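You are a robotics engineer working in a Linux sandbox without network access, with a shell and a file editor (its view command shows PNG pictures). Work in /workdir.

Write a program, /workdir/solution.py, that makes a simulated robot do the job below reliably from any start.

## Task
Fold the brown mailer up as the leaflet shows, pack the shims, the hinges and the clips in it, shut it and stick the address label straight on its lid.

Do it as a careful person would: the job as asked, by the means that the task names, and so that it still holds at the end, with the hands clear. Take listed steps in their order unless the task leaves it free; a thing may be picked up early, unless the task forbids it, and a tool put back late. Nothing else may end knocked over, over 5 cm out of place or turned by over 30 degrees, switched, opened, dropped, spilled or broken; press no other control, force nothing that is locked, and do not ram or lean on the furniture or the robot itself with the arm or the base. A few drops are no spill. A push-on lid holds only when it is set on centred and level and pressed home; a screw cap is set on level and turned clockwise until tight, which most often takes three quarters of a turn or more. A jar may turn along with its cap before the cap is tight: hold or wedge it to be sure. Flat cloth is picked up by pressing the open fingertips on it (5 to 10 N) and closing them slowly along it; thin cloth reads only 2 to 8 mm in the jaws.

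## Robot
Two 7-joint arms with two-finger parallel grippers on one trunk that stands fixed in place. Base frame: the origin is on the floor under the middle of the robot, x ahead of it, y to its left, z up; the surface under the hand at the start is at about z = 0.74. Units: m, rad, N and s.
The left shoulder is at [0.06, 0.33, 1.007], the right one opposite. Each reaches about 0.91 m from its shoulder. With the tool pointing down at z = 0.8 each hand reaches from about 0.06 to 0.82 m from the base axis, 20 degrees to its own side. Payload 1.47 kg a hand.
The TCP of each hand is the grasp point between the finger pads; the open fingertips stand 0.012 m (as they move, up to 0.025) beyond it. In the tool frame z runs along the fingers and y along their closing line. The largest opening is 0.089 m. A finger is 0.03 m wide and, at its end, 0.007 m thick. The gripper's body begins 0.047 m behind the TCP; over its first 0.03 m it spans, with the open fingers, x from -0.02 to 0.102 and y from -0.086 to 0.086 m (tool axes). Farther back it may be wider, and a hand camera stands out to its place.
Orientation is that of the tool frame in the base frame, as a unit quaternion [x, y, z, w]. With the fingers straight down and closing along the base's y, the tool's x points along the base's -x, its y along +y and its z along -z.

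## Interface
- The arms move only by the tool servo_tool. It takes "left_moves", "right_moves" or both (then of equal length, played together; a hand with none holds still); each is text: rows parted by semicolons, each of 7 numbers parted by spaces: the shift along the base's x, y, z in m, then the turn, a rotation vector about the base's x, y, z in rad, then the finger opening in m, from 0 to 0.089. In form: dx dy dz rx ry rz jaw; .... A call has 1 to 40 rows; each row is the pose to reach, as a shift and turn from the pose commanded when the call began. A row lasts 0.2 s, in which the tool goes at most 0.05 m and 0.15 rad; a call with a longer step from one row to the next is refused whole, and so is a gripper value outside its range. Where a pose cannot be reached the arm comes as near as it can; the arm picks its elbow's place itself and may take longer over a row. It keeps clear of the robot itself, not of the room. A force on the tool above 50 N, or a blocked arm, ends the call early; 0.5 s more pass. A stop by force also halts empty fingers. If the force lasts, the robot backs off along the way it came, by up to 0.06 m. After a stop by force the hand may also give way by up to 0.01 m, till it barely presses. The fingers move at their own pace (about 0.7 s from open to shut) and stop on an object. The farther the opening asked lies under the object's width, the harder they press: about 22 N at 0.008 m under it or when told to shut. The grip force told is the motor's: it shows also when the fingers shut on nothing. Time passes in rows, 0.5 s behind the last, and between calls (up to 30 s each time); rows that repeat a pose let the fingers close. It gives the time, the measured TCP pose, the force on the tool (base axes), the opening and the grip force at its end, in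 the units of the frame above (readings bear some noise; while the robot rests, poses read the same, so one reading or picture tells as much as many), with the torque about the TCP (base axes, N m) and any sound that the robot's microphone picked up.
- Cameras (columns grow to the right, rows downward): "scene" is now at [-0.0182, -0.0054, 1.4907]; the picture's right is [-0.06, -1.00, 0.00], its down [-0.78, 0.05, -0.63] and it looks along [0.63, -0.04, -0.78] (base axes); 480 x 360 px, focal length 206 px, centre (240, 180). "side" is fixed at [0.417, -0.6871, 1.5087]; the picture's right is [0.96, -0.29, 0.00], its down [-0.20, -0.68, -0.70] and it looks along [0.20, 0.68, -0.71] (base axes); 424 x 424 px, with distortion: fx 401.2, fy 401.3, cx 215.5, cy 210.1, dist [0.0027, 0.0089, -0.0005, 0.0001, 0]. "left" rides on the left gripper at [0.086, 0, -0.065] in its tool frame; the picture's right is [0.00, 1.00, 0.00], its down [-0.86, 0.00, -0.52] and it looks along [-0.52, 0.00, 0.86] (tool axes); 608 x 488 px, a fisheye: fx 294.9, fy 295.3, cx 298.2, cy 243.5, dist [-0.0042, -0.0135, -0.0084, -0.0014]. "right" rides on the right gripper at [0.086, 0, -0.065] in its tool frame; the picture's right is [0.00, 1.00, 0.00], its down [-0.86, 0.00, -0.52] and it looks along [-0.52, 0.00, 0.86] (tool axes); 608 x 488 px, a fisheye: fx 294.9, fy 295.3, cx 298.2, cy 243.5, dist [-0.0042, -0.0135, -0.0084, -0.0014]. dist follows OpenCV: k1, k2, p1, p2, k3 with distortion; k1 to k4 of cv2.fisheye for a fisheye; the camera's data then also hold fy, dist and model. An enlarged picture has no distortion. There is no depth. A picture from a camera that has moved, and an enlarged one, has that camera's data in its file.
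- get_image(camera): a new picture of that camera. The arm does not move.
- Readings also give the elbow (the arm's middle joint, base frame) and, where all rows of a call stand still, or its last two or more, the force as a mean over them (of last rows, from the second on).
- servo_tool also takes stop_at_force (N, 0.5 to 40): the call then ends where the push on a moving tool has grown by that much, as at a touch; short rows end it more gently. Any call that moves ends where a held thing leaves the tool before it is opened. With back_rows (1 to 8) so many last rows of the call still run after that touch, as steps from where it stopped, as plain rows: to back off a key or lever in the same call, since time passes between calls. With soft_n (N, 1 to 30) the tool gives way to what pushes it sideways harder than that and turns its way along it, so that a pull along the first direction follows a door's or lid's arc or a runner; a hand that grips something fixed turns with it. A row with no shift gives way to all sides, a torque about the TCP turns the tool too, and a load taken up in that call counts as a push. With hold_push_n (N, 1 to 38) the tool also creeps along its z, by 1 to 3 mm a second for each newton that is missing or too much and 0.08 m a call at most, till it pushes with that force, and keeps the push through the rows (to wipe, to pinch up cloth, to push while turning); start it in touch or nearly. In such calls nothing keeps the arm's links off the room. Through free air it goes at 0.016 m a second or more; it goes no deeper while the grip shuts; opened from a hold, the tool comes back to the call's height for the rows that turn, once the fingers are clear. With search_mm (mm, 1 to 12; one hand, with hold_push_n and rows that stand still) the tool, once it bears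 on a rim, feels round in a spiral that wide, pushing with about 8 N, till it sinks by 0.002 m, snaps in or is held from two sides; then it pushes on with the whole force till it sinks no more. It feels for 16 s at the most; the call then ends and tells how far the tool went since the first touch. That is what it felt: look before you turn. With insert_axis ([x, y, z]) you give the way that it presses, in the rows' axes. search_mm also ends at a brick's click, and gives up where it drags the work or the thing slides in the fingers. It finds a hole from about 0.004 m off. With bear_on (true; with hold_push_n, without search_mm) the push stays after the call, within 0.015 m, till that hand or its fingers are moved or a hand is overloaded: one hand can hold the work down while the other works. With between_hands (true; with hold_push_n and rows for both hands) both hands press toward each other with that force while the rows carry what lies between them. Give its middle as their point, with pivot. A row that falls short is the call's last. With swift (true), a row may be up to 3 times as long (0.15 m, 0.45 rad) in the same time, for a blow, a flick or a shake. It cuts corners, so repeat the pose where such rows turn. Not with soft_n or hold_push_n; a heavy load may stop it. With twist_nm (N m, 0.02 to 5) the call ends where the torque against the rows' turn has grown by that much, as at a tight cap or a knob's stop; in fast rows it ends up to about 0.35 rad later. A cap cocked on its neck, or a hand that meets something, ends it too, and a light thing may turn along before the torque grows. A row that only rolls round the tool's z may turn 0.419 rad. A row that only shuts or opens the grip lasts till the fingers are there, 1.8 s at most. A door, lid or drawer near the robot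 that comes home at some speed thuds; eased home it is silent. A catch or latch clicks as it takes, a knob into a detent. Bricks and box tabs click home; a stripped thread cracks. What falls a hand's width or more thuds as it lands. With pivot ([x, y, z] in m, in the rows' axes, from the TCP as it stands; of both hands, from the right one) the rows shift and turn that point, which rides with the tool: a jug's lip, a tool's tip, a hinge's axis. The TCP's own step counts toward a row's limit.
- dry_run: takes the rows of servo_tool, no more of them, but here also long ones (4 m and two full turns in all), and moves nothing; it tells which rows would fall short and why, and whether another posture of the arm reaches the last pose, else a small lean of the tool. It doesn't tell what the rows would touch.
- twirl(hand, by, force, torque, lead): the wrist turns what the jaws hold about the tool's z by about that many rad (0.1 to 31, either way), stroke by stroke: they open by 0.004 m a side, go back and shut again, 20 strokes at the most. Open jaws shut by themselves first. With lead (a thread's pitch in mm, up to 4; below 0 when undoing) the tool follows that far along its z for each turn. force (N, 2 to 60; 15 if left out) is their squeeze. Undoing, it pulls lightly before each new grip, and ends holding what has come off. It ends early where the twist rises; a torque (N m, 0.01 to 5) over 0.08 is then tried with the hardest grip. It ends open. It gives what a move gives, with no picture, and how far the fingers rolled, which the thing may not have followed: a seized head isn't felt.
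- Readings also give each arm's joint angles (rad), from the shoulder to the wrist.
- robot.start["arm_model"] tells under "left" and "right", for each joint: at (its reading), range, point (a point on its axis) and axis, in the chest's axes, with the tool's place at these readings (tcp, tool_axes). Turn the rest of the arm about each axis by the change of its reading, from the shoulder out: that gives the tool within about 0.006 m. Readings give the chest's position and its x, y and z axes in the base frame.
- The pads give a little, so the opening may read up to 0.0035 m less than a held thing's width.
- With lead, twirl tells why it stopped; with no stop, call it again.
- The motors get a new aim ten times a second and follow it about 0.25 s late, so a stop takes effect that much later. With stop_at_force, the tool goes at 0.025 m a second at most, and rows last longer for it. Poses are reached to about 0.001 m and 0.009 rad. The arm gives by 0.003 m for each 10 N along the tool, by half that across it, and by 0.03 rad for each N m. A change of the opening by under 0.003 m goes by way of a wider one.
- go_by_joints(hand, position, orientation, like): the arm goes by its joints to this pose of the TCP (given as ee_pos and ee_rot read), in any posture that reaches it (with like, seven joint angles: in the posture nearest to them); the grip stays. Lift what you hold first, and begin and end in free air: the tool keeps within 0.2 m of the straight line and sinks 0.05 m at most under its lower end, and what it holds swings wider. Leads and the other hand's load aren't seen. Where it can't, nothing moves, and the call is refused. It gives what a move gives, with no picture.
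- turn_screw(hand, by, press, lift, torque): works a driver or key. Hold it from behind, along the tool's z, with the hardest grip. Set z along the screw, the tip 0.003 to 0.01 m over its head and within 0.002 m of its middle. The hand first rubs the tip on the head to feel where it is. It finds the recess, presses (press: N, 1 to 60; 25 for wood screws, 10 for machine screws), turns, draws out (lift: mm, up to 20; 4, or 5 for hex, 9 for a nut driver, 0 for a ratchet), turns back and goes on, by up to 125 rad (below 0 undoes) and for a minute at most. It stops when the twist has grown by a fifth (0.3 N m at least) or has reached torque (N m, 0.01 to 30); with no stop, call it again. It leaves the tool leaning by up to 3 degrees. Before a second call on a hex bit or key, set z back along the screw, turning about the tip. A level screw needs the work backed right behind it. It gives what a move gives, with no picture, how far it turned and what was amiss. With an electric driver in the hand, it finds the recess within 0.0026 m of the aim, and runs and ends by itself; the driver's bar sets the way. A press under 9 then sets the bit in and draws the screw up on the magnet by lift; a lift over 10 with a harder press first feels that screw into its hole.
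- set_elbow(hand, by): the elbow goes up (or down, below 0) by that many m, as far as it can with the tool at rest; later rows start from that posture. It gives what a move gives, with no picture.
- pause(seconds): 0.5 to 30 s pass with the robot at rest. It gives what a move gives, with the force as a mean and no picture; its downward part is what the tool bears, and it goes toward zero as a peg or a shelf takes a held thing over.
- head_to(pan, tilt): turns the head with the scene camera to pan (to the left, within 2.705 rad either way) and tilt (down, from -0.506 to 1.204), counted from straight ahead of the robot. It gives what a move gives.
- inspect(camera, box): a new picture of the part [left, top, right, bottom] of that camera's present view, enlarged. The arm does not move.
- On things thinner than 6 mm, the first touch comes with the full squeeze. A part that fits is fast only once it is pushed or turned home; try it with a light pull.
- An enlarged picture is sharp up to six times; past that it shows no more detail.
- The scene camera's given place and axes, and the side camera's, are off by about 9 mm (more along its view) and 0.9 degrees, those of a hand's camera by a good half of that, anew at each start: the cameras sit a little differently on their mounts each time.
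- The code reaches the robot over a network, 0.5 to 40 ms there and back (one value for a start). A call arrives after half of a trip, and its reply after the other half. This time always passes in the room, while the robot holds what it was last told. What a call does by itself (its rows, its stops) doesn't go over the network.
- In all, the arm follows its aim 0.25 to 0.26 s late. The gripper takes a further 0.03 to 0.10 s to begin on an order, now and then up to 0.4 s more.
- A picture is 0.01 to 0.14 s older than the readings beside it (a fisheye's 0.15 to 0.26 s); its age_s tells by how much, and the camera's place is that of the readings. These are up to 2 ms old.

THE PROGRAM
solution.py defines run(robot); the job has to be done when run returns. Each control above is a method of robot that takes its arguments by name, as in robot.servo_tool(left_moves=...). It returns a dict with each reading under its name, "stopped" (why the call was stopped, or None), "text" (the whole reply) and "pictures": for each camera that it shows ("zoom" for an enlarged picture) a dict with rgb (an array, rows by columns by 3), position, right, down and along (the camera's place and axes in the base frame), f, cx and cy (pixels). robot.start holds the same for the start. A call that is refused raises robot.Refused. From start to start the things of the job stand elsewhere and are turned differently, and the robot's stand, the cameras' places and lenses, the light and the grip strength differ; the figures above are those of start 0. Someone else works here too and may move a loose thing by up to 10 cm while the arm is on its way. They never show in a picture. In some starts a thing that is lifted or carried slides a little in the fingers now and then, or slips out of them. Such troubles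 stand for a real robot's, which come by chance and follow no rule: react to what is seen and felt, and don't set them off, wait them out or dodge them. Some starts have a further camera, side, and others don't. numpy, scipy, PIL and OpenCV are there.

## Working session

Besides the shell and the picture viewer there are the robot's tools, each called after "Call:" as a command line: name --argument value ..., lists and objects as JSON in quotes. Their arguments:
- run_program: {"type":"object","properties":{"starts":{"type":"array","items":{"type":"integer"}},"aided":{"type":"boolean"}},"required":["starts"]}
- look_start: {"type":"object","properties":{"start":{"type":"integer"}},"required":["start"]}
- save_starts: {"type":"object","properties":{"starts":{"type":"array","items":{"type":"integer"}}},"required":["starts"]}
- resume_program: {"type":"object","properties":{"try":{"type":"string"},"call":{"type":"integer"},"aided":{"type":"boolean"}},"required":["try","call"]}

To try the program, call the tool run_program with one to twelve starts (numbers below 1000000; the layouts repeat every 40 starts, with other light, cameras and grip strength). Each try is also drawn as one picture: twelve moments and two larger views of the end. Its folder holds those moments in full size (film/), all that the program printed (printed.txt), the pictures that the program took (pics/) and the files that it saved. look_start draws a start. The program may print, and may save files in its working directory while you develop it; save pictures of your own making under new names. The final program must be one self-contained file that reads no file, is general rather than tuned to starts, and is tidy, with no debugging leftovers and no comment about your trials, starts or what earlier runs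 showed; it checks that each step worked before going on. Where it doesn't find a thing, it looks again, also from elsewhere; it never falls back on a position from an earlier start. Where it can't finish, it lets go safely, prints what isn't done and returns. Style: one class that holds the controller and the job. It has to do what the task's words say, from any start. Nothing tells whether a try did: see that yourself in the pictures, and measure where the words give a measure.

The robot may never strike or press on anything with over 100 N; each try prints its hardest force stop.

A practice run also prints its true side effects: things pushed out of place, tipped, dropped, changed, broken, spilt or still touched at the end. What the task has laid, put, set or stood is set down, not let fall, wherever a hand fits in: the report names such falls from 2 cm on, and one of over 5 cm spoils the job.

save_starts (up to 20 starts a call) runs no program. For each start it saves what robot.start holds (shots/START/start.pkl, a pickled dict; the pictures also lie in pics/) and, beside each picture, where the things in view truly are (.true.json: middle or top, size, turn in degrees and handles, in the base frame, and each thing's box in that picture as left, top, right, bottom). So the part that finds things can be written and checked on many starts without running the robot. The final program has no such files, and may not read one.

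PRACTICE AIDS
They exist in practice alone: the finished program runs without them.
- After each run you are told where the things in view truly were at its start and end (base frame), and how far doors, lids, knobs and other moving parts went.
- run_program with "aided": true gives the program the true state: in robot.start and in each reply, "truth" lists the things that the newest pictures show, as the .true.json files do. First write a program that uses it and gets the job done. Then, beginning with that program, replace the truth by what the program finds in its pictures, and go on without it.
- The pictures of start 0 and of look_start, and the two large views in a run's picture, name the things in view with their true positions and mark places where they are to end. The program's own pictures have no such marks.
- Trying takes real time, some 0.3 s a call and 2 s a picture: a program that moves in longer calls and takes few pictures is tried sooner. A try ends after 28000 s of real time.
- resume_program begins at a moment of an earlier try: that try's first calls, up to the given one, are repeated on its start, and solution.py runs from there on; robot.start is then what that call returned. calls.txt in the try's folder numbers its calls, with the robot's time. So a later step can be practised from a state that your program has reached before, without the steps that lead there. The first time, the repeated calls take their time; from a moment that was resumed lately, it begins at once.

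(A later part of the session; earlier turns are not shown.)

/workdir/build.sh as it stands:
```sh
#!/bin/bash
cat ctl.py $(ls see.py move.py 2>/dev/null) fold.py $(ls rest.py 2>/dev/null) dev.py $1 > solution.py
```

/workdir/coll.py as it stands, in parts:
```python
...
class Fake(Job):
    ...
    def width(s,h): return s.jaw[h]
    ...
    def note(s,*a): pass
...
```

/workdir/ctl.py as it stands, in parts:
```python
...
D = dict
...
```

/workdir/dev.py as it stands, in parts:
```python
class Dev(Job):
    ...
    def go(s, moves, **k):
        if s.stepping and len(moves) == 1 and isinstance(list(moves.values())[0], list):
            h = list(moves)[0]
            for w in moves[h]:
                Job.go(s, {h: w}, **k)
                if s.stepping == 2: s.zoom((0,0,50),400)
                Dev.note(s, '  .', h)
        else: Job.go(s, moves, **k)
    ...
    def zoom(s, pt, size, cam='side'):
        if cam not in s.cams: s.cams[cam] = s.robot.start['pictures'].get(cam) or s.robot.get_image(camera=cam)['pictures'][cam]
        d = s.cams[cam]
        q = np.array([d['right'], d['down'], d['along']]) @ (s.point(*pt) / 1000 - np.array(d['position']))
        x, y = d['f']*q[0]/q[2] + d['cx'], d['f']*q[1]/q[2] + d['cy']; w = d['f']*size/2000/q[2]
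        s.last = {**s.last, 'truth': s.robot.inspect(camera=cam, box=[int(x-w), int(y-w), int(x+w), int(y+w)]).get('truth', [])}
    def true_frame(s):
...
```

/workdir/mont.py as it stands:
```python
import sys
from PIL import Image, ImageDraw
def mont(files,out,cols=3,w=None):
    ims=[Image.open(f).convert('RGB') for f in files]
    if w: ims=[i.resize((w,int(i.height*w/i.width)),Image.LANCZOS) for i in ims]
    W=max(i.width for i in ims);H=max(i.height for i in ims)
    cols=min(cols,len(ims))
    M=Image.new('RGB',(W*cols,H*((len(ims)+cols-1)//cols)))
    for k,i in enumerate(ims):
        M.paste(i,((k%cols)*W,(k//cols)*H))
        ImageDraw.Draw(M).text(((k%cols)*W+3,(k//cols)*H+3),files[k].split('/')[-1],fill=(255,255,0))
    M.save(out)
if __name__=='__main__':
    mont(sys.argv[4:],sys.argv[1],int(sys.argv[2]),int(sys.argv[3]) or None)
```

```bash
cd /workdir && cat fold.py && cat dev.py && cat e2.py && cat last.sh
```

```text
    # ------------------------------------------------------------ pressing and lifting card

    def deeper(self, h, u, v, depth):
        """The aim that presses straight down: a loaded arm gives way outward from its shoulder."""
        d = self.axes.T @ (np.array([60, -330 * h, TABLE]) - self.point(h * u, v, 0))
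        d = d[:2] / np.linalg.norm(d[:2]) * 0.43 * depth
        return D(u=u + h * d[0], v=v + d[1])

    def press(self, h, depth=15, **at):
        """Hold the flat card down with the open fingertips."""
        z = 3 + 15 * sind(abs(at.get('lu', 0)))
        self.go({h: [D(z=max(self.tip(h)[2], 45)), D({'lu': 0, 'lv': 0, 'w': 89, **at}, ox=0, oy=0), D(z=z + 14)]})
        self.pressing[h] = [D(self.deeper(h, at['u'], at['v'], d), z=z - d) for d in (0, 2, depth)]
        self.go({h: [D(z=z + 7), D(z=z + 3)] + self.pressing[h]}, speed=5)
        self.note('press', h)

    def press_again(self, h):
        self.cmd[h] = self.pose(h)
        self.go({h: self.pressing[h]}, speed=5)
        self.note('press again', h)

    def let_go(self, h, z=60):
        del self.pressing[h]
        at = self.tip(h)
        self.go({h: [D(u=at[0], v=at[1], z=at[2] + 1), D(dz=4), D(dz=10), D(z=z)]}, speed=20)

    def follow(self, h, path, **options):
        """Run a path whose u, v, z count from its first point, which is where the hand aims now."""
        self.go({h: [{**{k: x for k, x in b.items() if k not in 'uvz'}, **{'d' + k: b[k] - a[k] for k in 'uvz' if k in b}}
                     for a, b in zip(path, path[1:])]}, **options)

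    def peel(self, h, edge, out, a, w, length, bias):
        """Lift a free edge off the table. One finger bears on the edge and raises it by friction,
        while the hand rolls and turns the other finger in below it."""
        edge, out = np.array(edge, float), np.array(out, float)
        face = -15 * np.sign(out @ [sind(a), cosd(a)])
        across = -np.array([cosd(a), -sind(a)]) * np.sign(-face)
        half, lift = w / 2 + 3.3, 12
        start = edge - across * half + 4 * out
        self.go({h: [D(u=start[0], v=start[1], z=40, a=a + 4.5, lu=0, lv=0, w=w, ox=face, oy=-np.sign(face) * half), D(z=3)]})
        self.go({h: D(z=0.1)}, speed=1.5)
        before = self.force(h)[:2] @ out
        for i in range(8):
            step = -out * (1.3 if i else 2)
            self.go({h: D(du=step[0], dv=step[1], z=0.1)}, speed=1.5)
            if self.force(h)[:2] @ out - before > 2.2:
                break
        else:
            raise Trouble('the edge of the card was not felt')
        self.note('touch', h)
        roll = -across * np.degrees(np.arcsin((lift - 2.5) / (2 * half + 3)))
        path = [D(u=bias * out[0], v=bias * out[1], z=0)]
        for z in (0, 0, 0, 2, 4, 7, lift):
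            back, lean = -out * z * z / 2 / length, roll * max(0, z - 2.5) / (lift - 2.5)
            path.append(D(u=back[0], v=back[1], z=z, lu=lean[0], lv=lean[1]))
        self.follow(h, path + [D(path[-1], a=a - 1)], turn=5)
        self.note('yaw', h)
        return roll

    # ------------------------------------------------------------ folding

    def crease_first(self, h):
        """With the back wall held flat, swing the front edge up: both long creases take a set."""
        self.go({-h: D(u=0, v=108, z=45, a=0, lu=0, lv=0, w=89, ox=0, oy=0), h: D(u=0, v=-150, z=60, a=-175, lu=0, lv=0, w=36, ox=0, oy=0)})
        self.press(-h, u=0, v=108, a=0, depth=20)
        roll = self.peel(h, (0, -127.3), (0, -1), -180, 36, 183, 2.5)
        path = []
        for back in steps(3, 54, 4):
            both = back + np.interp(back, [3, 10, 25, 45, 66], [1, 8, 20, 32, 40])
            path.append(D(v=np.interp(back, [3, 15], [0, 1.5]) - 111 * cosd(back) - 72 * cosd(both),
                          z=111 * sind(back) + 72 * sind(both),
                          lu=np.interp(back, [3, 40], [roll[0], -25]), lv=np.interp(back, [20, 54], [0, 14])))
        self.follow(h, path)
        self.note('swung', h)
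        self.go({h: [D(dv=-60, dz=-10), D(v=-170, z=110)]})
        self.let_go(-h)

    def crease_hard(self, h, u, sign, reach):
        """Press a wall that lies folded to 138 degrees further down, so that it will stand upright."""
        at = lambda t: (sign * (55.5 + 65 * cosd(t) + 1.5 * sind(t)) + reach, 1.5 + 65 * sind(t) - 1.5 * cosd(t))
        aim = lambda t, depth: D(self.deeper(h, u, at(t)[0], depth), z=at(t)[1] - depth)
        depth = 15
        self.go({h: [aim(142, 5), aim(148, 11), aim(156, depth)]}, speed=7)
        for _ in range(4):
            self.note('hard', h)
            missing = self.tip(h)[2] - at(155)[1]
            if missing < 1 or np.linalg.norm(self.force(h)) > 34:
                break
            depth += min(missing, 4)
            self.go({h: aim(156, depth)}, speed=7)
        self.go({h: [aim(150, 4), aim(145, 0), aim(136, 0)]}, speed=10)

    def raise_back(self, h):
        arc = lambda t: D(u=55, v=55.5 + 205 * cosd(t) + 15 * sind(t), z=205 * sind(t) - 15 * cosd(t), lu=-50, ox=0)
        slide = lambda s, lean: D(u=np.interp(lean, [0, 50], [40, 65]), v=62 + s * cosd(137), z=3 + s * sind(137), lu=-lean, ox=-15)
        self.go({h: [D(u=125, v=250, z=90, a=-90, lu=-50, lv=0, w=0, ox=0, oy=0), D(z=16), D(u=55)]})
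        self.note('ramp', h)
        self.go({h: [arc(t) for t in steps(12, 134, 9)] + [slide(170, 45), slide(65, 0)]})
        self.crease_hard(h, 40, 1, 6.5)
        self.go({h: [slide(170, 45)] + [arc(t) for t in steps(134, 100, 9) ] + [arc(t) for t in steps(94, 76, 4.5)] + [D(u=200)]})

    def raise_front(self, h):
        def arc(t):
            if t < 90:
                return D(v=-55.5 - 72 * cosd(t), z=max(72 * sind(t) - 12, 3), lv=np.interp(t, [30, 70], [15, 0]))
            return D(v=-55.5 - 64 * cosd(t), z=64 * sind(t) + 2)
        self.go({h: [D(u=130, v=-140, z=100, a=-150, lu=0), D(u=-65, v=-140, z=60, a=-180, lu=0, lv=15, w=0, ox=-15, oy=0), D(z=8)]
                 + [arc(t) for t in steps(20, 138, 8)]})
        self.crease_hard(h, -65, -1, -6)
        self.go({h: [arc(t) for t in (126, 116, 108, 100, 94, 88, 82, 76)] + [D(v=-110, z=100)]})

    def fold_back_ear(self, h):
        """Sweep the ear round its crease from under the lid's wing, almost flat onto its wall."""
        at = lambda u, v, z, out=0, fore=16, a=-90: D(u=u, v=v, z=z, lu=-out, lv=fore, a=a)
        self.go({h: [D(at(215, 95, 70, 50, -10, -170), w=0, ox=15, oy=0), at(135, 92, 14, 50, -10, -170), at(135, 54, 14, 50, -10, -170),
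                     at(129, 38, 15, 50, -8, -170), at(120, 27, 17, 50, -4, -170), at(111, 21, 19, 48, 5, -165),
                     at(105, 20, 18, 28, 18, -125), at(98, 20, 14), at(56, 22, 10), at(40, 38, 10, 0, 23)]})
        self.note('ear', h)
        self.go({h: [at(46, 26, 10, 0, 18), at(60, 20, 10), at(88, 18, 11), at(114, 18, 12, 5), at(170, 10, 90, 5, 10)]})
        self.note('ear rest')

    def stand_back_wall(self, h):
        """Push the lid's wing forward and ease it back: the wall then rests as upright as it can."""
        self.go({h: [D(u=215, v=60, z=120, a=-90, lu=-66, lv=0, w=0, ox=0, oy=0), D(u=195, v=160), D(u=132), D(v=100, z=130), D(v=58, z=135)]})
        self.note('stood', h)
        self.go({h: D(v=98, z=133)}, speed=8)
        self.go({h: [D(u=200, v=105)]})
        self.note('stood rest')

    def fold_front_ear(self, h):
        at = lambda u, v, z, fore=0: D(u=u, v=v, z=z, lu=-18, lv=fore)
        self.go({h: [D(at(190, -110, 90), a=-180, w=0, ox=0, oy=0), at(135, -108, 12, 15), at(135, -68, 12, 15), at(130, -46, 12, 15),
                     at(118, -29, 13, 12), at(106, -20, 13), at(90, -19, 11), at(56, -19, 10), at(44, -30, 10, -5)]})
        self.note('ear', h)
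        self.go({h: [at(50, -20, 9), at(90, -19, 10), at(116, -19, 12), at(170, -19, 80)]})
        self.note('ear rest')

    def square_walls(self, h):
        """Pinch the tips of both ears and push them down to the floor: that draws both long walls upright."""
        self.go({h: [D(u=205, v=-10, z=100, lu=0, w=40, ox=0, oy=0), D(a=-180, lv=6), D(u=100, v=0), D(z=23)]})
        self.note('around', h)
        self.go({h: [D(u=95, w=30), D(w=0)]}, rest=2)
        self.note('pinch %.1f' % self.width(h), h)
        for z in (15, 10, 6):
            self.go({h: D(z=z)}, speed=4)
            self.note('down', h)

    def raise_side(self, h):
        """Swing a side up and over, turning the hand on the way so that its jaws straddle the wall."""
        roll = self.peel(h, (248.5, 0), (1, 0), -90, 52, 150, 1.5)
        def at(k):
            outer, top = (np.interp(k, range(5), x) for x in ([4, 10, 30, 60, 88], [1, 6, 20, 35, 45]))
            both = outer + top
            r = 78 - np.interp(both, [40, 90, 130], [0, 8, 18])
            return D(u=72 * cosd(outer) + r * cosd(both), lv=roll[1] * np.interp(both, [5, 40], [1, 0]),
                     z=72 * sind(outer) + r * sind(both) - np.interp(both, [5, 40, 90, 110], [0, 10, 5, 0]))
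        self.follow(h, [at(k) for k in np.arange(0, 2.1, 0.25)])
        self.note('up', h)
        path = []
        for t in np.linspace(0, 1, 7)[1:]:
            way, w = at(2 + 2 * t), 52 + 23 * t
            path.append(D(way, u=way['u'] + 98.3, v=29 * (1 - t), a=-90 - 90 * t, lu=-18 * t, lv=7 * t, w=w, ox=15 * (1 - t), oy=w / 2 + 3.3 * (1 + t)))
        self.go({h: path})
        self.note('turned', h)
        self.go({h: D(u=54, z=84, w=58, lu=-18, oy=29)})
        self.note('over', h)

    def roll_in(self, h):
        at = lambda u, z, w, lean: D(u=u, z=z, w=w, lu=-lean, oy=w / 2)
        for way in [at(56, 52, 46, 8), at(62, 36, 39, 0), at(78, 32, 22, 0), at(89, 30, 11, 0), at(94, 30, 0, 0)]:
            self.go({h: way}, rest=1)
            self.note('roll w%.1f' % self.width(h), h)


class Dev(Job):
    cams = {}
    def heard(s, why, short):
        snd = [l for l in s.last['text'].split('\n') if 'sound' in l or 'click' in l or 'heard' in l]
        if snd or why or short: print('   !', snd, why[:70], [x[:220] for x in short])
    stepping = False
    def go(s, moves, **k):
        if s.stepping and len(moves) == 1 and isinstance(list(moves.values())[0], list):
            h = list(moves)[0]
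            for w in moves[h]:
                Job.go(s, {h: w}, **k)
                if s.stepping == 2: s.zoom((0,0,50),400)
                Dev.note(s, '  .', h)
        else: Job.go(s, moves, **k)
    def T(s): return {t['name']: t for t in s.last.get('truth', [])}
    def ang(s):
        out = []
        for n, t in s.T().items():
            if n == 'brown mailer':
                d = s.axes.T @ (1000*np.array(t['centre']) - s.origin)
                out.append('b(%.0f,%.0f y%.0f t%s)' % (*d[:2], wrap(t['yaw'] - s.place[2]), t['tilt']))
            elif 'mailer' in n and abs(t.get('now', 0)) > 2.5:
                out.append(''.join(w[:2] if w in ('inner', 'outer', 'top', 'wing', 'lid', 'tuck') else w[0].upper() for w in n.split()[2:] if w != 'wall') + '=%.0f' % t['now'])
        return ' '.join(out)
    def note(s, t, h=None):
        x = '' if h is None else '%s %s F%s J%s' % (NAME[h][0], ' '.join('%.0f' % v if i > 2 else '%.1f' % v for i, v in enumerate(s.tip(h)[:6])), np.round(s.force(h)).astype(int).tolist(), np.round(s.last[NAME[h] + '_joint angles'][4:], 1).tolist())
        print('%s t%.0f' % (t, s.last['clock']), x, s.ang())
    def zoom(s, pt, size, cam='side'):
        if cam not in s.cams: s.cams[cam] = s.robot.start['pictures'].get(cam) or s.robot.get_image(camera=cam)['pictures'][cam]
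        d = s.cams[cam]
        q = np.array([d['right'], d['down'], d['along']]) @ (s.point(*pt) / 1000 - np.array(d['position']))
        x, y = d['f']*q[0]/q[2] + d['cx'], d['f']*q[1]/q[2] + d['cy']; w = d['f']*size/2000/q[2]
        s.last = {**s.last, 'truth': s.robot.inspect(camera=cam, box=[int(x-w), int(y-w), int(x+w), int(y+w)]).get('truth', [])}
    def true_frame(s):
        T = s.T(); m = T['brown mailer']; c = 1000*np.array(m['centre'][:2]); a = m['yaw']
        K = {'inner wall': 212.5, 'wall top': 173.8, 'outer wall': 134.4}; A = [(0, 0)]; B = [c]
        for h in NAME:
            for k, u in K.items():
                t = T.get('brown mailer %s %s' % (NAME[h], k))
                if t and t['centre'][2] < 0.7435: A.append((h*u, 0)); B.append(1000*np.array(t['centre'][:2]))
        A = np.array(A, float); B = np.array(B)
        if len(A) > 3:
            a0, b0 = A - A.mean(0), B - B.mean(0)
            a = np.degrees(np.arctan2((a0[:, 0]*b0[:, 1] - a0[:, 1]*b0[:, 0]).sum(), (a0*b0).sum()))
            c = B.mean(0) - turned(z=a)[:2, :2] @ A.mean(0)
        s.frame((*c, a))
    def true_place(s, n):
        t = s.T()[n]; return np.array([1000*t['centre'][0], 1000*t['centre'][1], t['yaw']])
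def run(robot):
    s=Dev(robot); s.true_frame(); h=R
    at = lambda u, z, w, lean: D(u=u, v=0, z=z, w=w, lu=-lean, oy=w / 2)
    for way in [at(64, 27, 36, 0), at(72, 28, 28, 0), at(80, 31, 20, 0), at(86, 36, 12, 0), at(94, 40, 0, 0), at(94,36,0,0)]:
        s.go({h: way}, rest=1); s.zoom((0,0,50),330)
        s.note('roll w%.1f' % s.width(h), h)
#!/bin/bash
# last.sh [cols] [width] [glob]: print + montage of the newest run
d=$(ls -d runs/* | sort | tail -1); echo $d
cat $d/printed.txt | cut -c1-400
rm -f tmp/m.png
ls $d/pics/${3:-*zoom.png} >/dev/null 2>&1 && python3 mont.py tmp/m.png ${1:-4} ${2:-400} $d/pics/${3:-*zoom.png}
```

```bash
cd /workdir; cat card.py; cat coll.py; cat tmp/c1.py; ./last.sh 3 450
```

```text
def card():
    """The mailer's panels: name -> (parent, point on the hinge, hinge axis, outline), as they lie flat."""
    def both(half):
        return half + [(-u, v) for u, v in half[::-1]]
    parts = {'base': (None, None, None, both([(98.3, -55.5), (98.3, 55.5)])),
             'front': ('base', (0, -55.5), (-1, 0), both([(94.8, -127.3), (94.8, -55.5)])),
             'back': ('base', (0, 55.5), (1, 0), both([(94.8, 55.5), (94.8, 127.7)])),
             'lid': ('back', (0, 127.7), (1, 0), both([(87, 127.7), (87, 235.2)])),
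             'tuck': ('lid', (0, 235.2), (1, 0), both([(82.5, 235.2), (82.5, 279), (79.5, 290), (71.5, 298), (60.5, 300.8)]))}
    ear = [(94.8, 58.2), (141.5, 58.2), (145, 62), (145, 110), (121, 124), (94.8, 125.3)]
    wing = [(87, 130), (97, 131), (107, 134.5), (117, 141), (128, 151), (138, 162), (149.5, 176), (149.5, 206.5), (87, 228.5)]
    strip = lambda a, b, v: [(a, -v), (b, -v), (b, v), (a, v)]
    for h, side in NAME.items():
        for name, parent, u, outline in (
                (' front ear', 'front', 94.8, [(u, -v) for u, v in ear]), (' back ear', 'back', 94.8, ear), (' wing', 'lid', 87, wing),
                (' outer', 'base', 98.3, strip(98.3, 170.2, 56.6)), (' top', side + ' outer', 170.2, strip(170.2, 177.1, 54)),
                (' inner', side + ' top', 177.1, strip(177.1, 245.5, 53))):
            parts[side + name] = (parent, (h * u, 0), (0, -h), [(h * u, v) for u, v in outline])
    return parts


CARD = card()


def folded(angles):
    """Rotation and shift that take each flat panel (its mid-plane at z = 0) to its place at these crease angles."""
    out = {}
    for name, (parent, at, axis, _) in CARD.items():
        if parent is None:
            out[name] = np.eye(3), np.array([0, 0, 1.5])
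            continue
        rot, at = turned(*np.multiply(axis, angles.get(name, 0))), np.array([*at, 0])
        out[name] = out[parent][0] @ rot, out[parent][1] + out[parent][0] @ (at - rot @ at)
    return out
"""offline clearance check: run Job methods on a kinematic fake robot"""
import os
src=''.join(open(f).read() for f in ('ctl.py','card.py') if os.path.exists(f))
a=src.index('\n\ndef card()'); k=src.index('\n\nclass Trouble')
src=src[:k]+src[a:]+src[k:a]+''.join(open(f).read() for f in ('fold.py','rest.py') if os.path.exists(f))
exec(src)
def box(x,y,z,s=4):
    g=np.stack(np.meshgrid(steps(*x,s),steps(*y,s),steps(*z,s),indexing='ij'),-1); m=np.ones(g.shape[:3],bool); m[1:-1,1:-1,1:-1]=False
    return g[m]
def seg(a,b,hx,ht):
    a,b=np.array(a,float),np.array(b,float); d=b-a; n=np.linalg.norm(d); d/=n; p=box((-hx,hx),(-ht,ht),(0,n))
    return np.c_[p[:,0],a[0]+p[:,2]*d[0]-p[:,1]*d[1],a[1]+p[:,2]*d[1]+p[:,1]*d[0]]
def grip(w):
    t=tip_length(w); y=w/2; G={}
    for s,n in ((1,'+'),(-1,'-')):
        f=np.vstack([box((-15,15),(y,y+7),(t-45,t),2.5),box((-15,15),(y+7,y+13),(t-45,t-17),3)])
        l=np.vstack([seg((y+14,t-45),(y+34,t-64),8,8),seg((y+35,t-66),(38,-80),6,7),seg((y+12,t-45),(20,-50),12,5)])
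        G['finger'+n]=f*[1,s,1]; G['link'+n]=l*[1,s,1]
    G['body']=np.vstack([box((-24,24),(-50,50),(-80,-47)),box((-33,33),(-50,50),(-140,-80))])
    G['bbox']=box((-56,-26),(-17,17),(-114,-77))
    c=box((-13,13),(-15,15),(-26,0),3)@turned(y=-31).T+[86,0,-65]
    G['camera']=c
    G['stalk']=np.array([[x,yy,-85-(86-x)*0.75+dz] for x in range(30,95,4) for yy in (-5,5) for dz in (-3,3)],float)
    G['wrist']=np.array([[48*cosd(a),48*sind(a),-z] for a in range(0,360,8) for z in range(140,260,8)])
    return G
def dist(P,poly):
    poly=np.array(poly,float); e=np.roll(poly,-1,0)-poly; q=P[:,None,:2]-poly
    t=np.clip((q*e).sum(-1)/(e*e).sum(-1),0,1); d=np.linalg.norm(q-t[...,None]*e,axis=-1).min(1)
    inside=((poly[:,1]>P[:,None,1])!=(poly[:,1]+e[:,1]>P[:,None,1]))&(P[:,None,0]<poly[:,0]+e[:,0]*(P[:,None,1]-poly[:,1])/(e[:,1]+1e-12))
    d[inside.sum(1)%2==1]=0
    return np.hypot(d,np.maximum(abs(P[:,2])-1.5,0))
class Fake(Job):
    states=[{}]; margin=6; skip=(); extra={}
    def __init__(s,**tips):
        s.frame((495,30,-90)); s.offset={h:(0,0) for h in NAME}; s.pressing={}; s.jaw={}; s.cmd={}
        for h in NAME: s.set(h,u=300,z=300)
    def set(s,h,**k):
        p=np.array([k.get(x,0) for x in KEYS],float); s.cmd[h]=s.tool(h,p); s.jaw[h]=p[6]; s.offset[h]=tuple(p[7:])
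    def pose(s,h): return s.cmd[h]
    def width(s,h): return s.jaw[h]
    def force(s,h): return np.zeros(3)
    def note(s,*a): pass
    def peel(s,h,edge,out,a,w,length,bias):
        s.set(h,u=edge[0],v=-29,z=11,a=a,lv=-9,w=w,ox=15,oy=-w/2-3.3); return np.array([0,-9.])
    def cloud(s,h,p,r,w): return {k:(g@r.T+p-s.origin)@s.axes for k,g in grip(w).items()}
    def play(s,rows,**o):
        from scipy.spatial import cKDTree
        hits={}
        for i in range(len(list(rows.values())[0])):
            for h,r in rows.items():
                p0,r0=s.cmd[h]; p1,r1,w=r[i]; w0=s.jaw[h]
                for t in (1/3,2/3,1):
                    G=s.cloud(h,p0+(p1-p0)*t,turned(*np.degrees(between(r0,r1))*t)@r0,w0+(w-w0)*t); s.cmd[h]=(p1,r1); s.jaw[h]=w
                    O=cKDTree(np.vstack(list(s.cloud(-h,*s.cmd[-h],s.jaw[-h]).values())))
                    for k,g in G.items():
                        found={'table':g[:,2].min()+(6.5 if 'finger' in k else 0),'hand':O.query(g[::3],distance_upper_bound=40)[0].min()-15}
                        for j,st in enumerate(s.states):
                            for n,(rot,sh) in folded(st).items():
                                if any(x in n for x in s.skip) and 'finger' in k or any('!'+x in s.skip for x in (n,)): continue
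                                P=(g-sh)@rot; P=P[abs(P[:,2])<s.margin+2]
                                if len(P): found[n+'#%d'%j]=dist(P,CARD[n][3]).min()+(3.5 if 'finger' in k else 0)
                        for n,d in found.items():
                            if d<s.margin: hits.setdefault((NAME[h][0],k,n),[]).append((d,np.round(s.tip(h)[:6]).astype(int).tolist()))
        m={}
        for (a,k,n),v in hits.items(): m.setdefault((a,k,n.split('#')[0]),[]).append((n.split('#')[-1],v))
        for key,x in m.items(): print('  ',*key,' '.join('#%s:%.0f'%(j,min(v)[0]) for j,v in x),x[0][1][0][1],'..',x[0][1][-1][1][:3])
    def step(s,name,*a,states=None,skip=()):
        if states is not None: s.states=states
        s.skip=skip; print(name); getattr(s,name)(*a)
def st(B=0,F=0,lid=0,tuck=0,wings=0,LB=0,LF=0,RB=0,RF=0,Ls=(0,0,0),Rs=(0,0,0)):
    d={'back':B,'front':F,'lid':lid,'tuck':tuck,'left wing':wings,'right wing':wings,'left back ear':LB,'left front ear':LF,'right back ear':RB,'right front ear':RF}
    for n,x in (('left',Ls),('right',Rs)): d.update({n+' outer':x[0],n+' top':x[1],n+' inner':x[2]})
    return d
exec(open('coll.py').read())
s=Fake(); s.set(L,u=203,z=5,a=-90,lu=-10,w=89)
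E=dict(LB=86,LF=86,RB=86,RF=86)
s.step('raise_side',R,states=[st(B=b,F=f,**E) for b,f in ((75,75),(88,88))],skip=['!right inner','!right outer','!right top'])
s.go({L:D(z=100)})
s.step('square_walls',L,states=[st(B=b,F=f,Rs=(88,70,20),**E) for b,f in ((75,75),(90,90))],skip=['ear','inner'])
s.step('roll_in',R,states=[st(B=90,F=90,Rs=(90,90,90),**E)],skip=['ear','inner'])
runs/048_start0
roll w35.7 t192 r 64.2 0.6 27.2 -181 -0 7 F[-1, 0, 2] J[-0.7, 0.7, -2.0] b(0,0 y0 t0) Rin=52 Rou=90 Rto=99 LBE=91 LFE=91 RFE=90 RBE=90
roll w28.3 t193 r 71.3 0.0 28.1 -181 -0 7 F[-2, 1, -1] J[-0.8, 0.7, -2.0] b(0,0 y0 t0) Rin=58 Rou=90 Rto=99 LBE=91 LFE=91 RFE=90 RBE=90
roll w24.1 t194 r 79.5 0.3 30.9 -181 -0 7 F[-3, 0, -2] J[-0.8, 0.7, -2.0] b(1,0 y0 t1) Rin=65 Rou=89 Rto=97 LBE=90 LFE=90 RFE=89 RBE=90
roll w21.6 t195 r 85.7 0.9 34.8 -180 -1 7 F[-4, 1, -2] J[-0.8, 0.7, -2.0] b(3,0 y0 t2) Rin=76 Rou=89 Rto=89 LBE=90 LFE=90 RFE=89 RBE=90
roll w20.0 t196 r 93.2 0.4 37.9 -180 -1 7 F[-4, 2, -4] J[-0.8, 0.7, -2.0] b(4,0 y0 t3) Rin=82 Rou=89 Rto=85 LBE=89 LFE=89 RFE=89 RBE=90 Lou=3
roll w20.0 t196 r 93.8 0.6 35.2 -180 -1 7 F[-2, 1, -1] J[-0.8, 0.7, -2.0] b(4,0 y0 t2) Rin=83 Rou=89 Rto=84 LBE=89 LFE=89 RFE=89 RBE=90
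```

View /workdir/tmp/m.png

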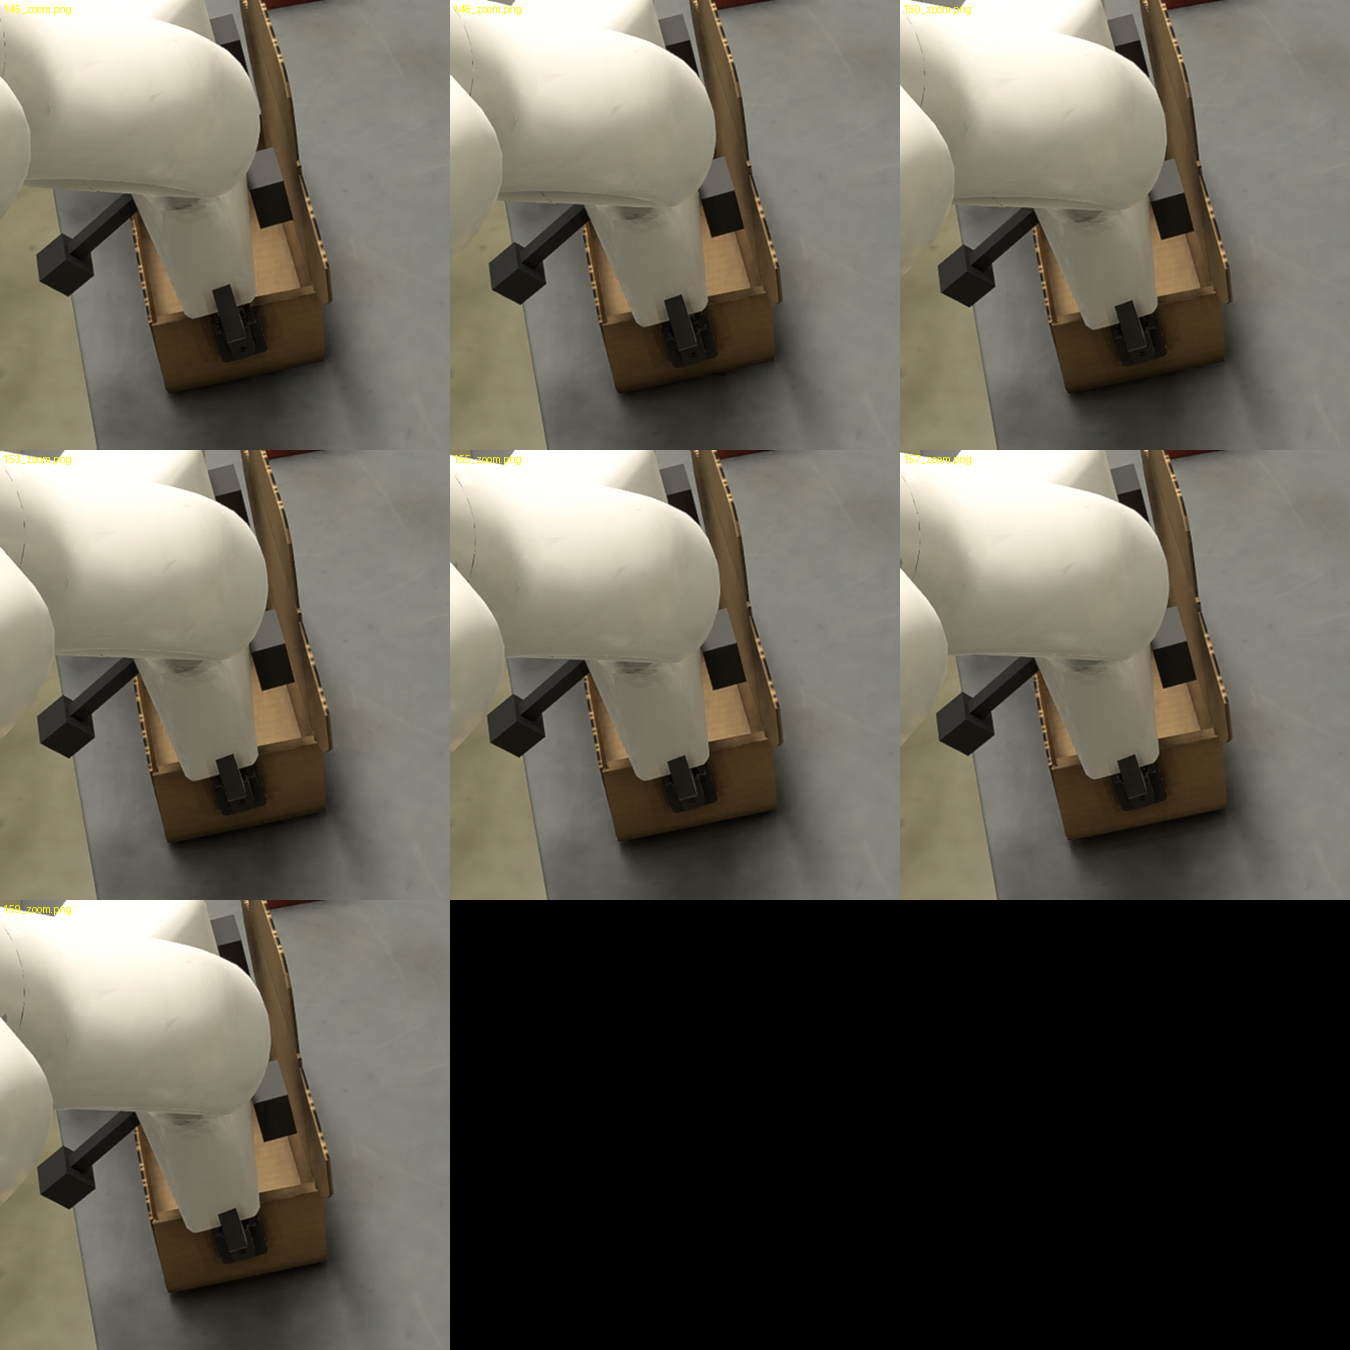

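```bash
cd /workdir && cat > e2.py <<'E'
def run(robot):
    s=Dev(robot); s.true_frame(); h=R
    at = lambda u, z, w, lean=0: D(u=u, v=0, z=z, w=w, lu=-lean, oy=w / 2)
    for way in [at(64, 27, 36), at(72, 28, 28), at(78, 28, 22), at(64, 24, 36), at(64, 9, 36), at(74, 9, 26), at(82, 11, 16), at(90, 13, 0), at(90,15,0,6), at(90,15,0,12), at(90,13,0,0), at(90,13,0,-8)]:
        s.go({h: way}, rest=1)
        s.note('roll w%.1f g%.0f' % (s.width(h), s.last['right_gripper_force']), h)
    s.zoom((0,0,50),330)
    print(s.last['text'][:900])
E
./build.sh e2.py
```

```text
(no output)
```

Call:
resume_program --try "047" --call 114 --aided true

```text
refused: try: one of 037_start0, 038_start0, 039_start0, 040_start0, 041_start0, 042_start0, 043_start0, 044_start0, 045_start0, 046_start0, 047_start0, 048_start0
```

Call:
resume_program --try "047_start0" --call 114 --aided true

```text
start 0: the program ran to its end; ended at 204 s after 14 calls; force stops 0; side effects: parcel left front ear is still touched; parcel left back ear is still touched; parcel right side is still touched; parcel right inner is still touched; picture: runs/049_start0/film.png
truly, at the start (base frame, m): brown mailer middle [0.518, -0.03, 0.741], turned -86.0 degrees; shims middle [0.638, 0.327, 0.748], turned 102.0 degrees; brown mailer inside top [0.522, -0.029, 0.743], turned -86.0 degrees; hinges middle [0.754, 0.154, 0.748], turned -61.0 degrees; clips middle [0.505, 0.257, 0.748], turned -161.0 degrees; address label middle [0.646, -0.402, 0.815], turned -117.0 degrees; brown mailer left inner wall middle [0.501, 0.182, 0.741], turned to 0.0 degrees (shut 90.0, open 0.0); brown mailer left wall top middle [0.504, 0.144, 0.741], turned to 0.0 degrees (shut 90.0, open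 0.0); brown mailer left outer wall middle [0.507, 0.104, 0.741], turned to -0.0 degrees (shut 90.0, open 0.0); brown mailer left front ear middle [0.419, 0.083, 0.741], turned to -0.0 degrees (shut 90.0, open 0.0); brown mailer right front ear middle [0.437, -0.156, 0.741], turned to -0.0 degrees (shut 90.0, open 0.0); brown mailer left back ear middle [0.598, 0.096, 0.741], turned to 0.0 degrees (shut 90.0, open 0.0); brown mailer right outer wall middle [0.528, -0.164, 0.741], turned to -0.0 degrees (shut 90.0, open 0.0); brown mailer right wall top middle [0.531, -0.203, 0.741], turned to 0.0 degrees (shut 90.0, open 0.0); brown mailer front wall middle [0.427, -0.037, 0.741], turned to 0.0 degrees (shut 90.0, open 0.0); brown mailer right inner wall middle [0.534, -0.242, 0.741], turned to 0.0 degrees (shut 90.0, open 0.0)
truly, at the end (base frame, m): brown mailer middle [0.495, 0.032, 0.744], turned -91.0 degrees; shims middle [0.619, 0.471, 0.748], turned 180.0 degrees; brown mailer inside top [0.499, 0.032, 0.745], turned -91.0 degrees; hinges middle [0.638, 0.371, 0.748], turned 0.0 degrees; clips middle [0.47, 0.47, 0.748], turned -178.0 degrees; address label middle [0.646, -0.402, 0.815], turned -117.0 degrees; brown mailer right outer wall middle [0.492, -0.065, 0.783], turned to 90.3 degrees (shut 90.0, open 0.0); brown mailer right inner wall middle [0.492, -0.059, 0.785], turned to 108.9 degrees (shut 90.0, open 0.0); brown mailer right front ear middle [0.461, -0.061, 0.781], turned to 90.0 degrees (shut 90.0, open 0.0); brown mailer left back ear middle [0.527, 0.125, 0.776], turned to 93.3 degrees (shut 90.0, open 0.0); brown mailer left front ear middle [0.466, 0.127, 0.777], turned to 93.3 degrees (shut 90.0, open 0.0); brown mailer right wall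 top middle [0.492, -0.061, 0.819], turned to 71.2 degrees (shut 90.0, open 0.0); brown mailer left outer wall middle [0.498, 0.166, 0.742], turned to 1.7 degrees (shut 90.0, open 0.0); brown mailer left wall top middle [0.499, 0.206, 0.742], turned to -0.2 degrees (shut 90.0, open 0.0); brown mailer back wall middle [0.549, 0.031, 0.78], turned to 91.1 degrees (shut 90.0, open 0.0); brown mailer front wall middle [0.438, 0.034, 0.78], turned to 88.8 degrees (shut 90.0, open 0.0)
truly, parts that move: brown mailer left inner wall turns from 90 (shut) to 0 (open) degrees: 0 at the start, 0 to 0 on the way, 0 at the end; brown mailer left wall top turns from 90 (shut) to 0 (open) degrees: 0 at the start, -0.2 to 0 on the way, -0.2 at the end; brown mailer left outer wall turns from 90 (shut) to 0 (open) degrees: -0 at the start, -0 to 1.7 on the way, 1.7 at the end; brown mailer left front ear turns from 90 (shut) to 0 (open) degrees: -0 at the start, -0 to 93.3 on the way, 93.3 at the end; brown mailer right front ear turns from 90 (shut) to 0 (open) degrees: -0 at the start, -0 to 90 on the way, 90 at the end; brown mailer left back ear turns from 90 (shut) to 0 (open) degrees: 0 at the start, 0 to 93.3 on the way, 93.3 at the end; brown mailer right outer wall turns from 90 (shut) to 0 (open) degrees: -0 at the start, -0 to 90.3 on the way, 90.3 at the end; brown mailer right wall top turns from 90 (shut) to 0 (open) degrees: 0 at the start, 0 to 99 on the way, 71.2 at the end
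192 r 64.2 0.6 27.2 -181 -0 7 F[-1, 0, 2] J[-0.7, 0.7, -2.0] b(0,0 y0 t0) Rin=52 Rou=90 Rto=99 LBE=91 LFE=91 RFE=90 F=88
roll w28.3 g1 t192 r 71.4 0.0 28.1 -181 -0 7 F[-2, 1, 0] J[-0.8, 0.7, -2.0] b(0,0 y0 t0) Rin=59 Rou=90 Rto=99 LBE=91 LFE=91 RFE=90 F=88
roll w25.3 g6 t194 r 77.2 0.3 28.2 -181 -0 7 F[-4, 1, 1] J[-0.8, 0.7, -2.0] b(1,0 y0 t0) Rin=62 Rou=90 Rto=98 LBE=90 LFE=90 RFE=90 F=88
roll w36.3 g2 t194 r 64.9 0.0 24.0 -181 -0 7 F[2, -1, 1] J[-0.8, 0.7, -1.9] b(1,0 y0 t0) Rin=54 Rou=90 Rto=98 LBE=90 LFE=90 RFE=90 F=88 B=91
roll w36.6 g1 t195 r 64.6 0.1 9.2 -181 -0 7 F[1, -1, 0] J[-0.9, 0.7, -1.9] b(1,0 y0 t0) Rin=59 Rou=90 LBE=90 LFE=90 RFE=90 Rto=98 F=88 B=91
roll w29.9 g9 t196 r 73.1 0.7 9.2 -181 -0 7 F[-2, 1, 1] J[-0.9, 0.7, -1.9] b(1,0 y0 t0) Rin=66 Rou=89 RFE=89 LBE=90 LFE=90 Rto=97 F=88 B=91
roll w22.7 g15 t198 r 81.9 1.1 11.3 -181 -0 7 F[0, 1, 1] J[-0.9, 0.7, -1.9] b(1,0 y0 t0) Rin=88 Rou=89 RFE=89 LBE=90 LFE=90 Rto=81 F=88 B=91
roll w9.6 g18 t199 r 94.2 0.1 10.5 -180 1 7 F[6, 1, 0] J[-0.9, 0.7, -1.9] b(-1,-0 y0 t0) Rou=90 Rin=111 RFE=90 LBE=91 LFE=91 Rto=69 F=89
roll w11.8 g21 t200 r 92.8 -0.7 11.8 -180 -4 7 F[3, 0, -4] J[-0.9, 0.6, -1.9] b(-1,-0 y0 t0) Rou=90 Rin=111 RFE=90 LBE=91 LFE=91 Rto=69 B=91
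roll w15.3 g21 t202 r 91.0 -0.9 12.7 -181 -10 7 F[1, 0, -6] J[-0.9, 0.5, -2.0] b(-1,-0 y0 t0) Rou=90 Rin=112 RFE=90 LBE=91 LFE=91 Rto=68
roll w9.0 g20 t203 r 92.8 0.9 12.7 -181 1 7 F[6, 1, -1] J[-0.9, 0.7, -1.9] b(-2,1 y0 t1) Rou=90 Rin=111 RFE=90 LBE=91 LFE=92 Rto=69 B=91
roll w12.3 g22 t204 r 91.2 2.3 14.3 -181 7 7 F[9, 0, 3] J[-1.0, 0.9, -1.8] b(-5,2 y1 t1) Rou=90 Rin=109 RFE=90 LBE=93 LFE=93 Rto=71 B=91 F=89
clock: 204.3
left_ee_pos: [0.4966, 0.1244, 0.7761]
left_ee_rot: [0.011, 0.998, -0.005, 0.055]
left_ft_force: [-1.1, 6.2, 13.0]
left_moment: [-0.31, -0.05, 0.03]
left_gripper_width: 0.004
left_gripper_force: 19.6
left_joint angles: [2.719, -0.492, -2.288, 2.244, -0.764, 0.583, -2.162]
left_elbow: [0.232, 0.3617, 1.2477]
right_ee_pos: [0.4892, -0.0612, 0.7789]
right_ee_rot: [0.013, 0.996, -0.06, 0.059]
right_ft_force: [-0.7, -9.3, 3.2]
right_moment: [0.94, 0.1, 0.0]
right_gripper_width: 0.0123
right_gripper_force: 21.7
right_joint angles: [2.873, -0.658, -2.189, 2.053, -0.951, 0.894, -1.85]
right_elbow: [0.2652, -0.3418, 1.22]
right joints allow a turn about the tool's z of: [4.887, -1.222]
chest position: [-0.0002, -0.0001, 1.0069]
chest axes: [[1.0, 0.0, 0.0003], [0.0, 1.0, 0.0001], [-0.0003, -0.0001, 1.0]]
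head pan, tilt: [-0.065, 0.892]
```

```bash
cd /workdir && grep -n '!' runs/049_start0/printed.txt; tail -16 runs/049_start0/calls.txt | cut -c1-110; cat > e2.py <<'E'
def run(robot):
    s=Dev(robot); s.true_frame(); h=R
    at = lambda u, z, w, lean=0: D(u=u, v=0, z=z, w=w, lu=-lean, oy=w / 2)
    s.jaw[h]=0
    for way in [at(90, 8, 0), at(90,4,0), at(90,0,0), at(90,-4,0), at(90,8,0), at(84,10,20), at(84,100,20)]:
        s.go({h: way}, rest=1, speed=5 if way['z']<50 else 40)
        s.note('roll w%.1f g%.0f' % (s.width(h), s.last['right_gripper_force']), h)
    s.go({h:D(u=200,z=130)})
    s.zoom((60,0,50),200)
    s.zoom((60,0,30),200,'scene')
E
./build.sh e2.py
```

```text
113 190.4 s servo_tool
114 190.7 s inspect
115 191.6 s servo_tool
116 192.5 s servo_tool
117 193.6 s servo_tool
118 194.5 s servo_tool
119 195.4 s servo_tool
120 196.4 s servo_tool
121 197.6 s servo_tool
122 198.9 s servo_tool
123 200.4 s servo_tool
124 201.8 s servo_tool
125 202.9 s servo_tool
126 204.3 s servo_tool
127 204.3 s get_image
128 204.3 s inspect
```

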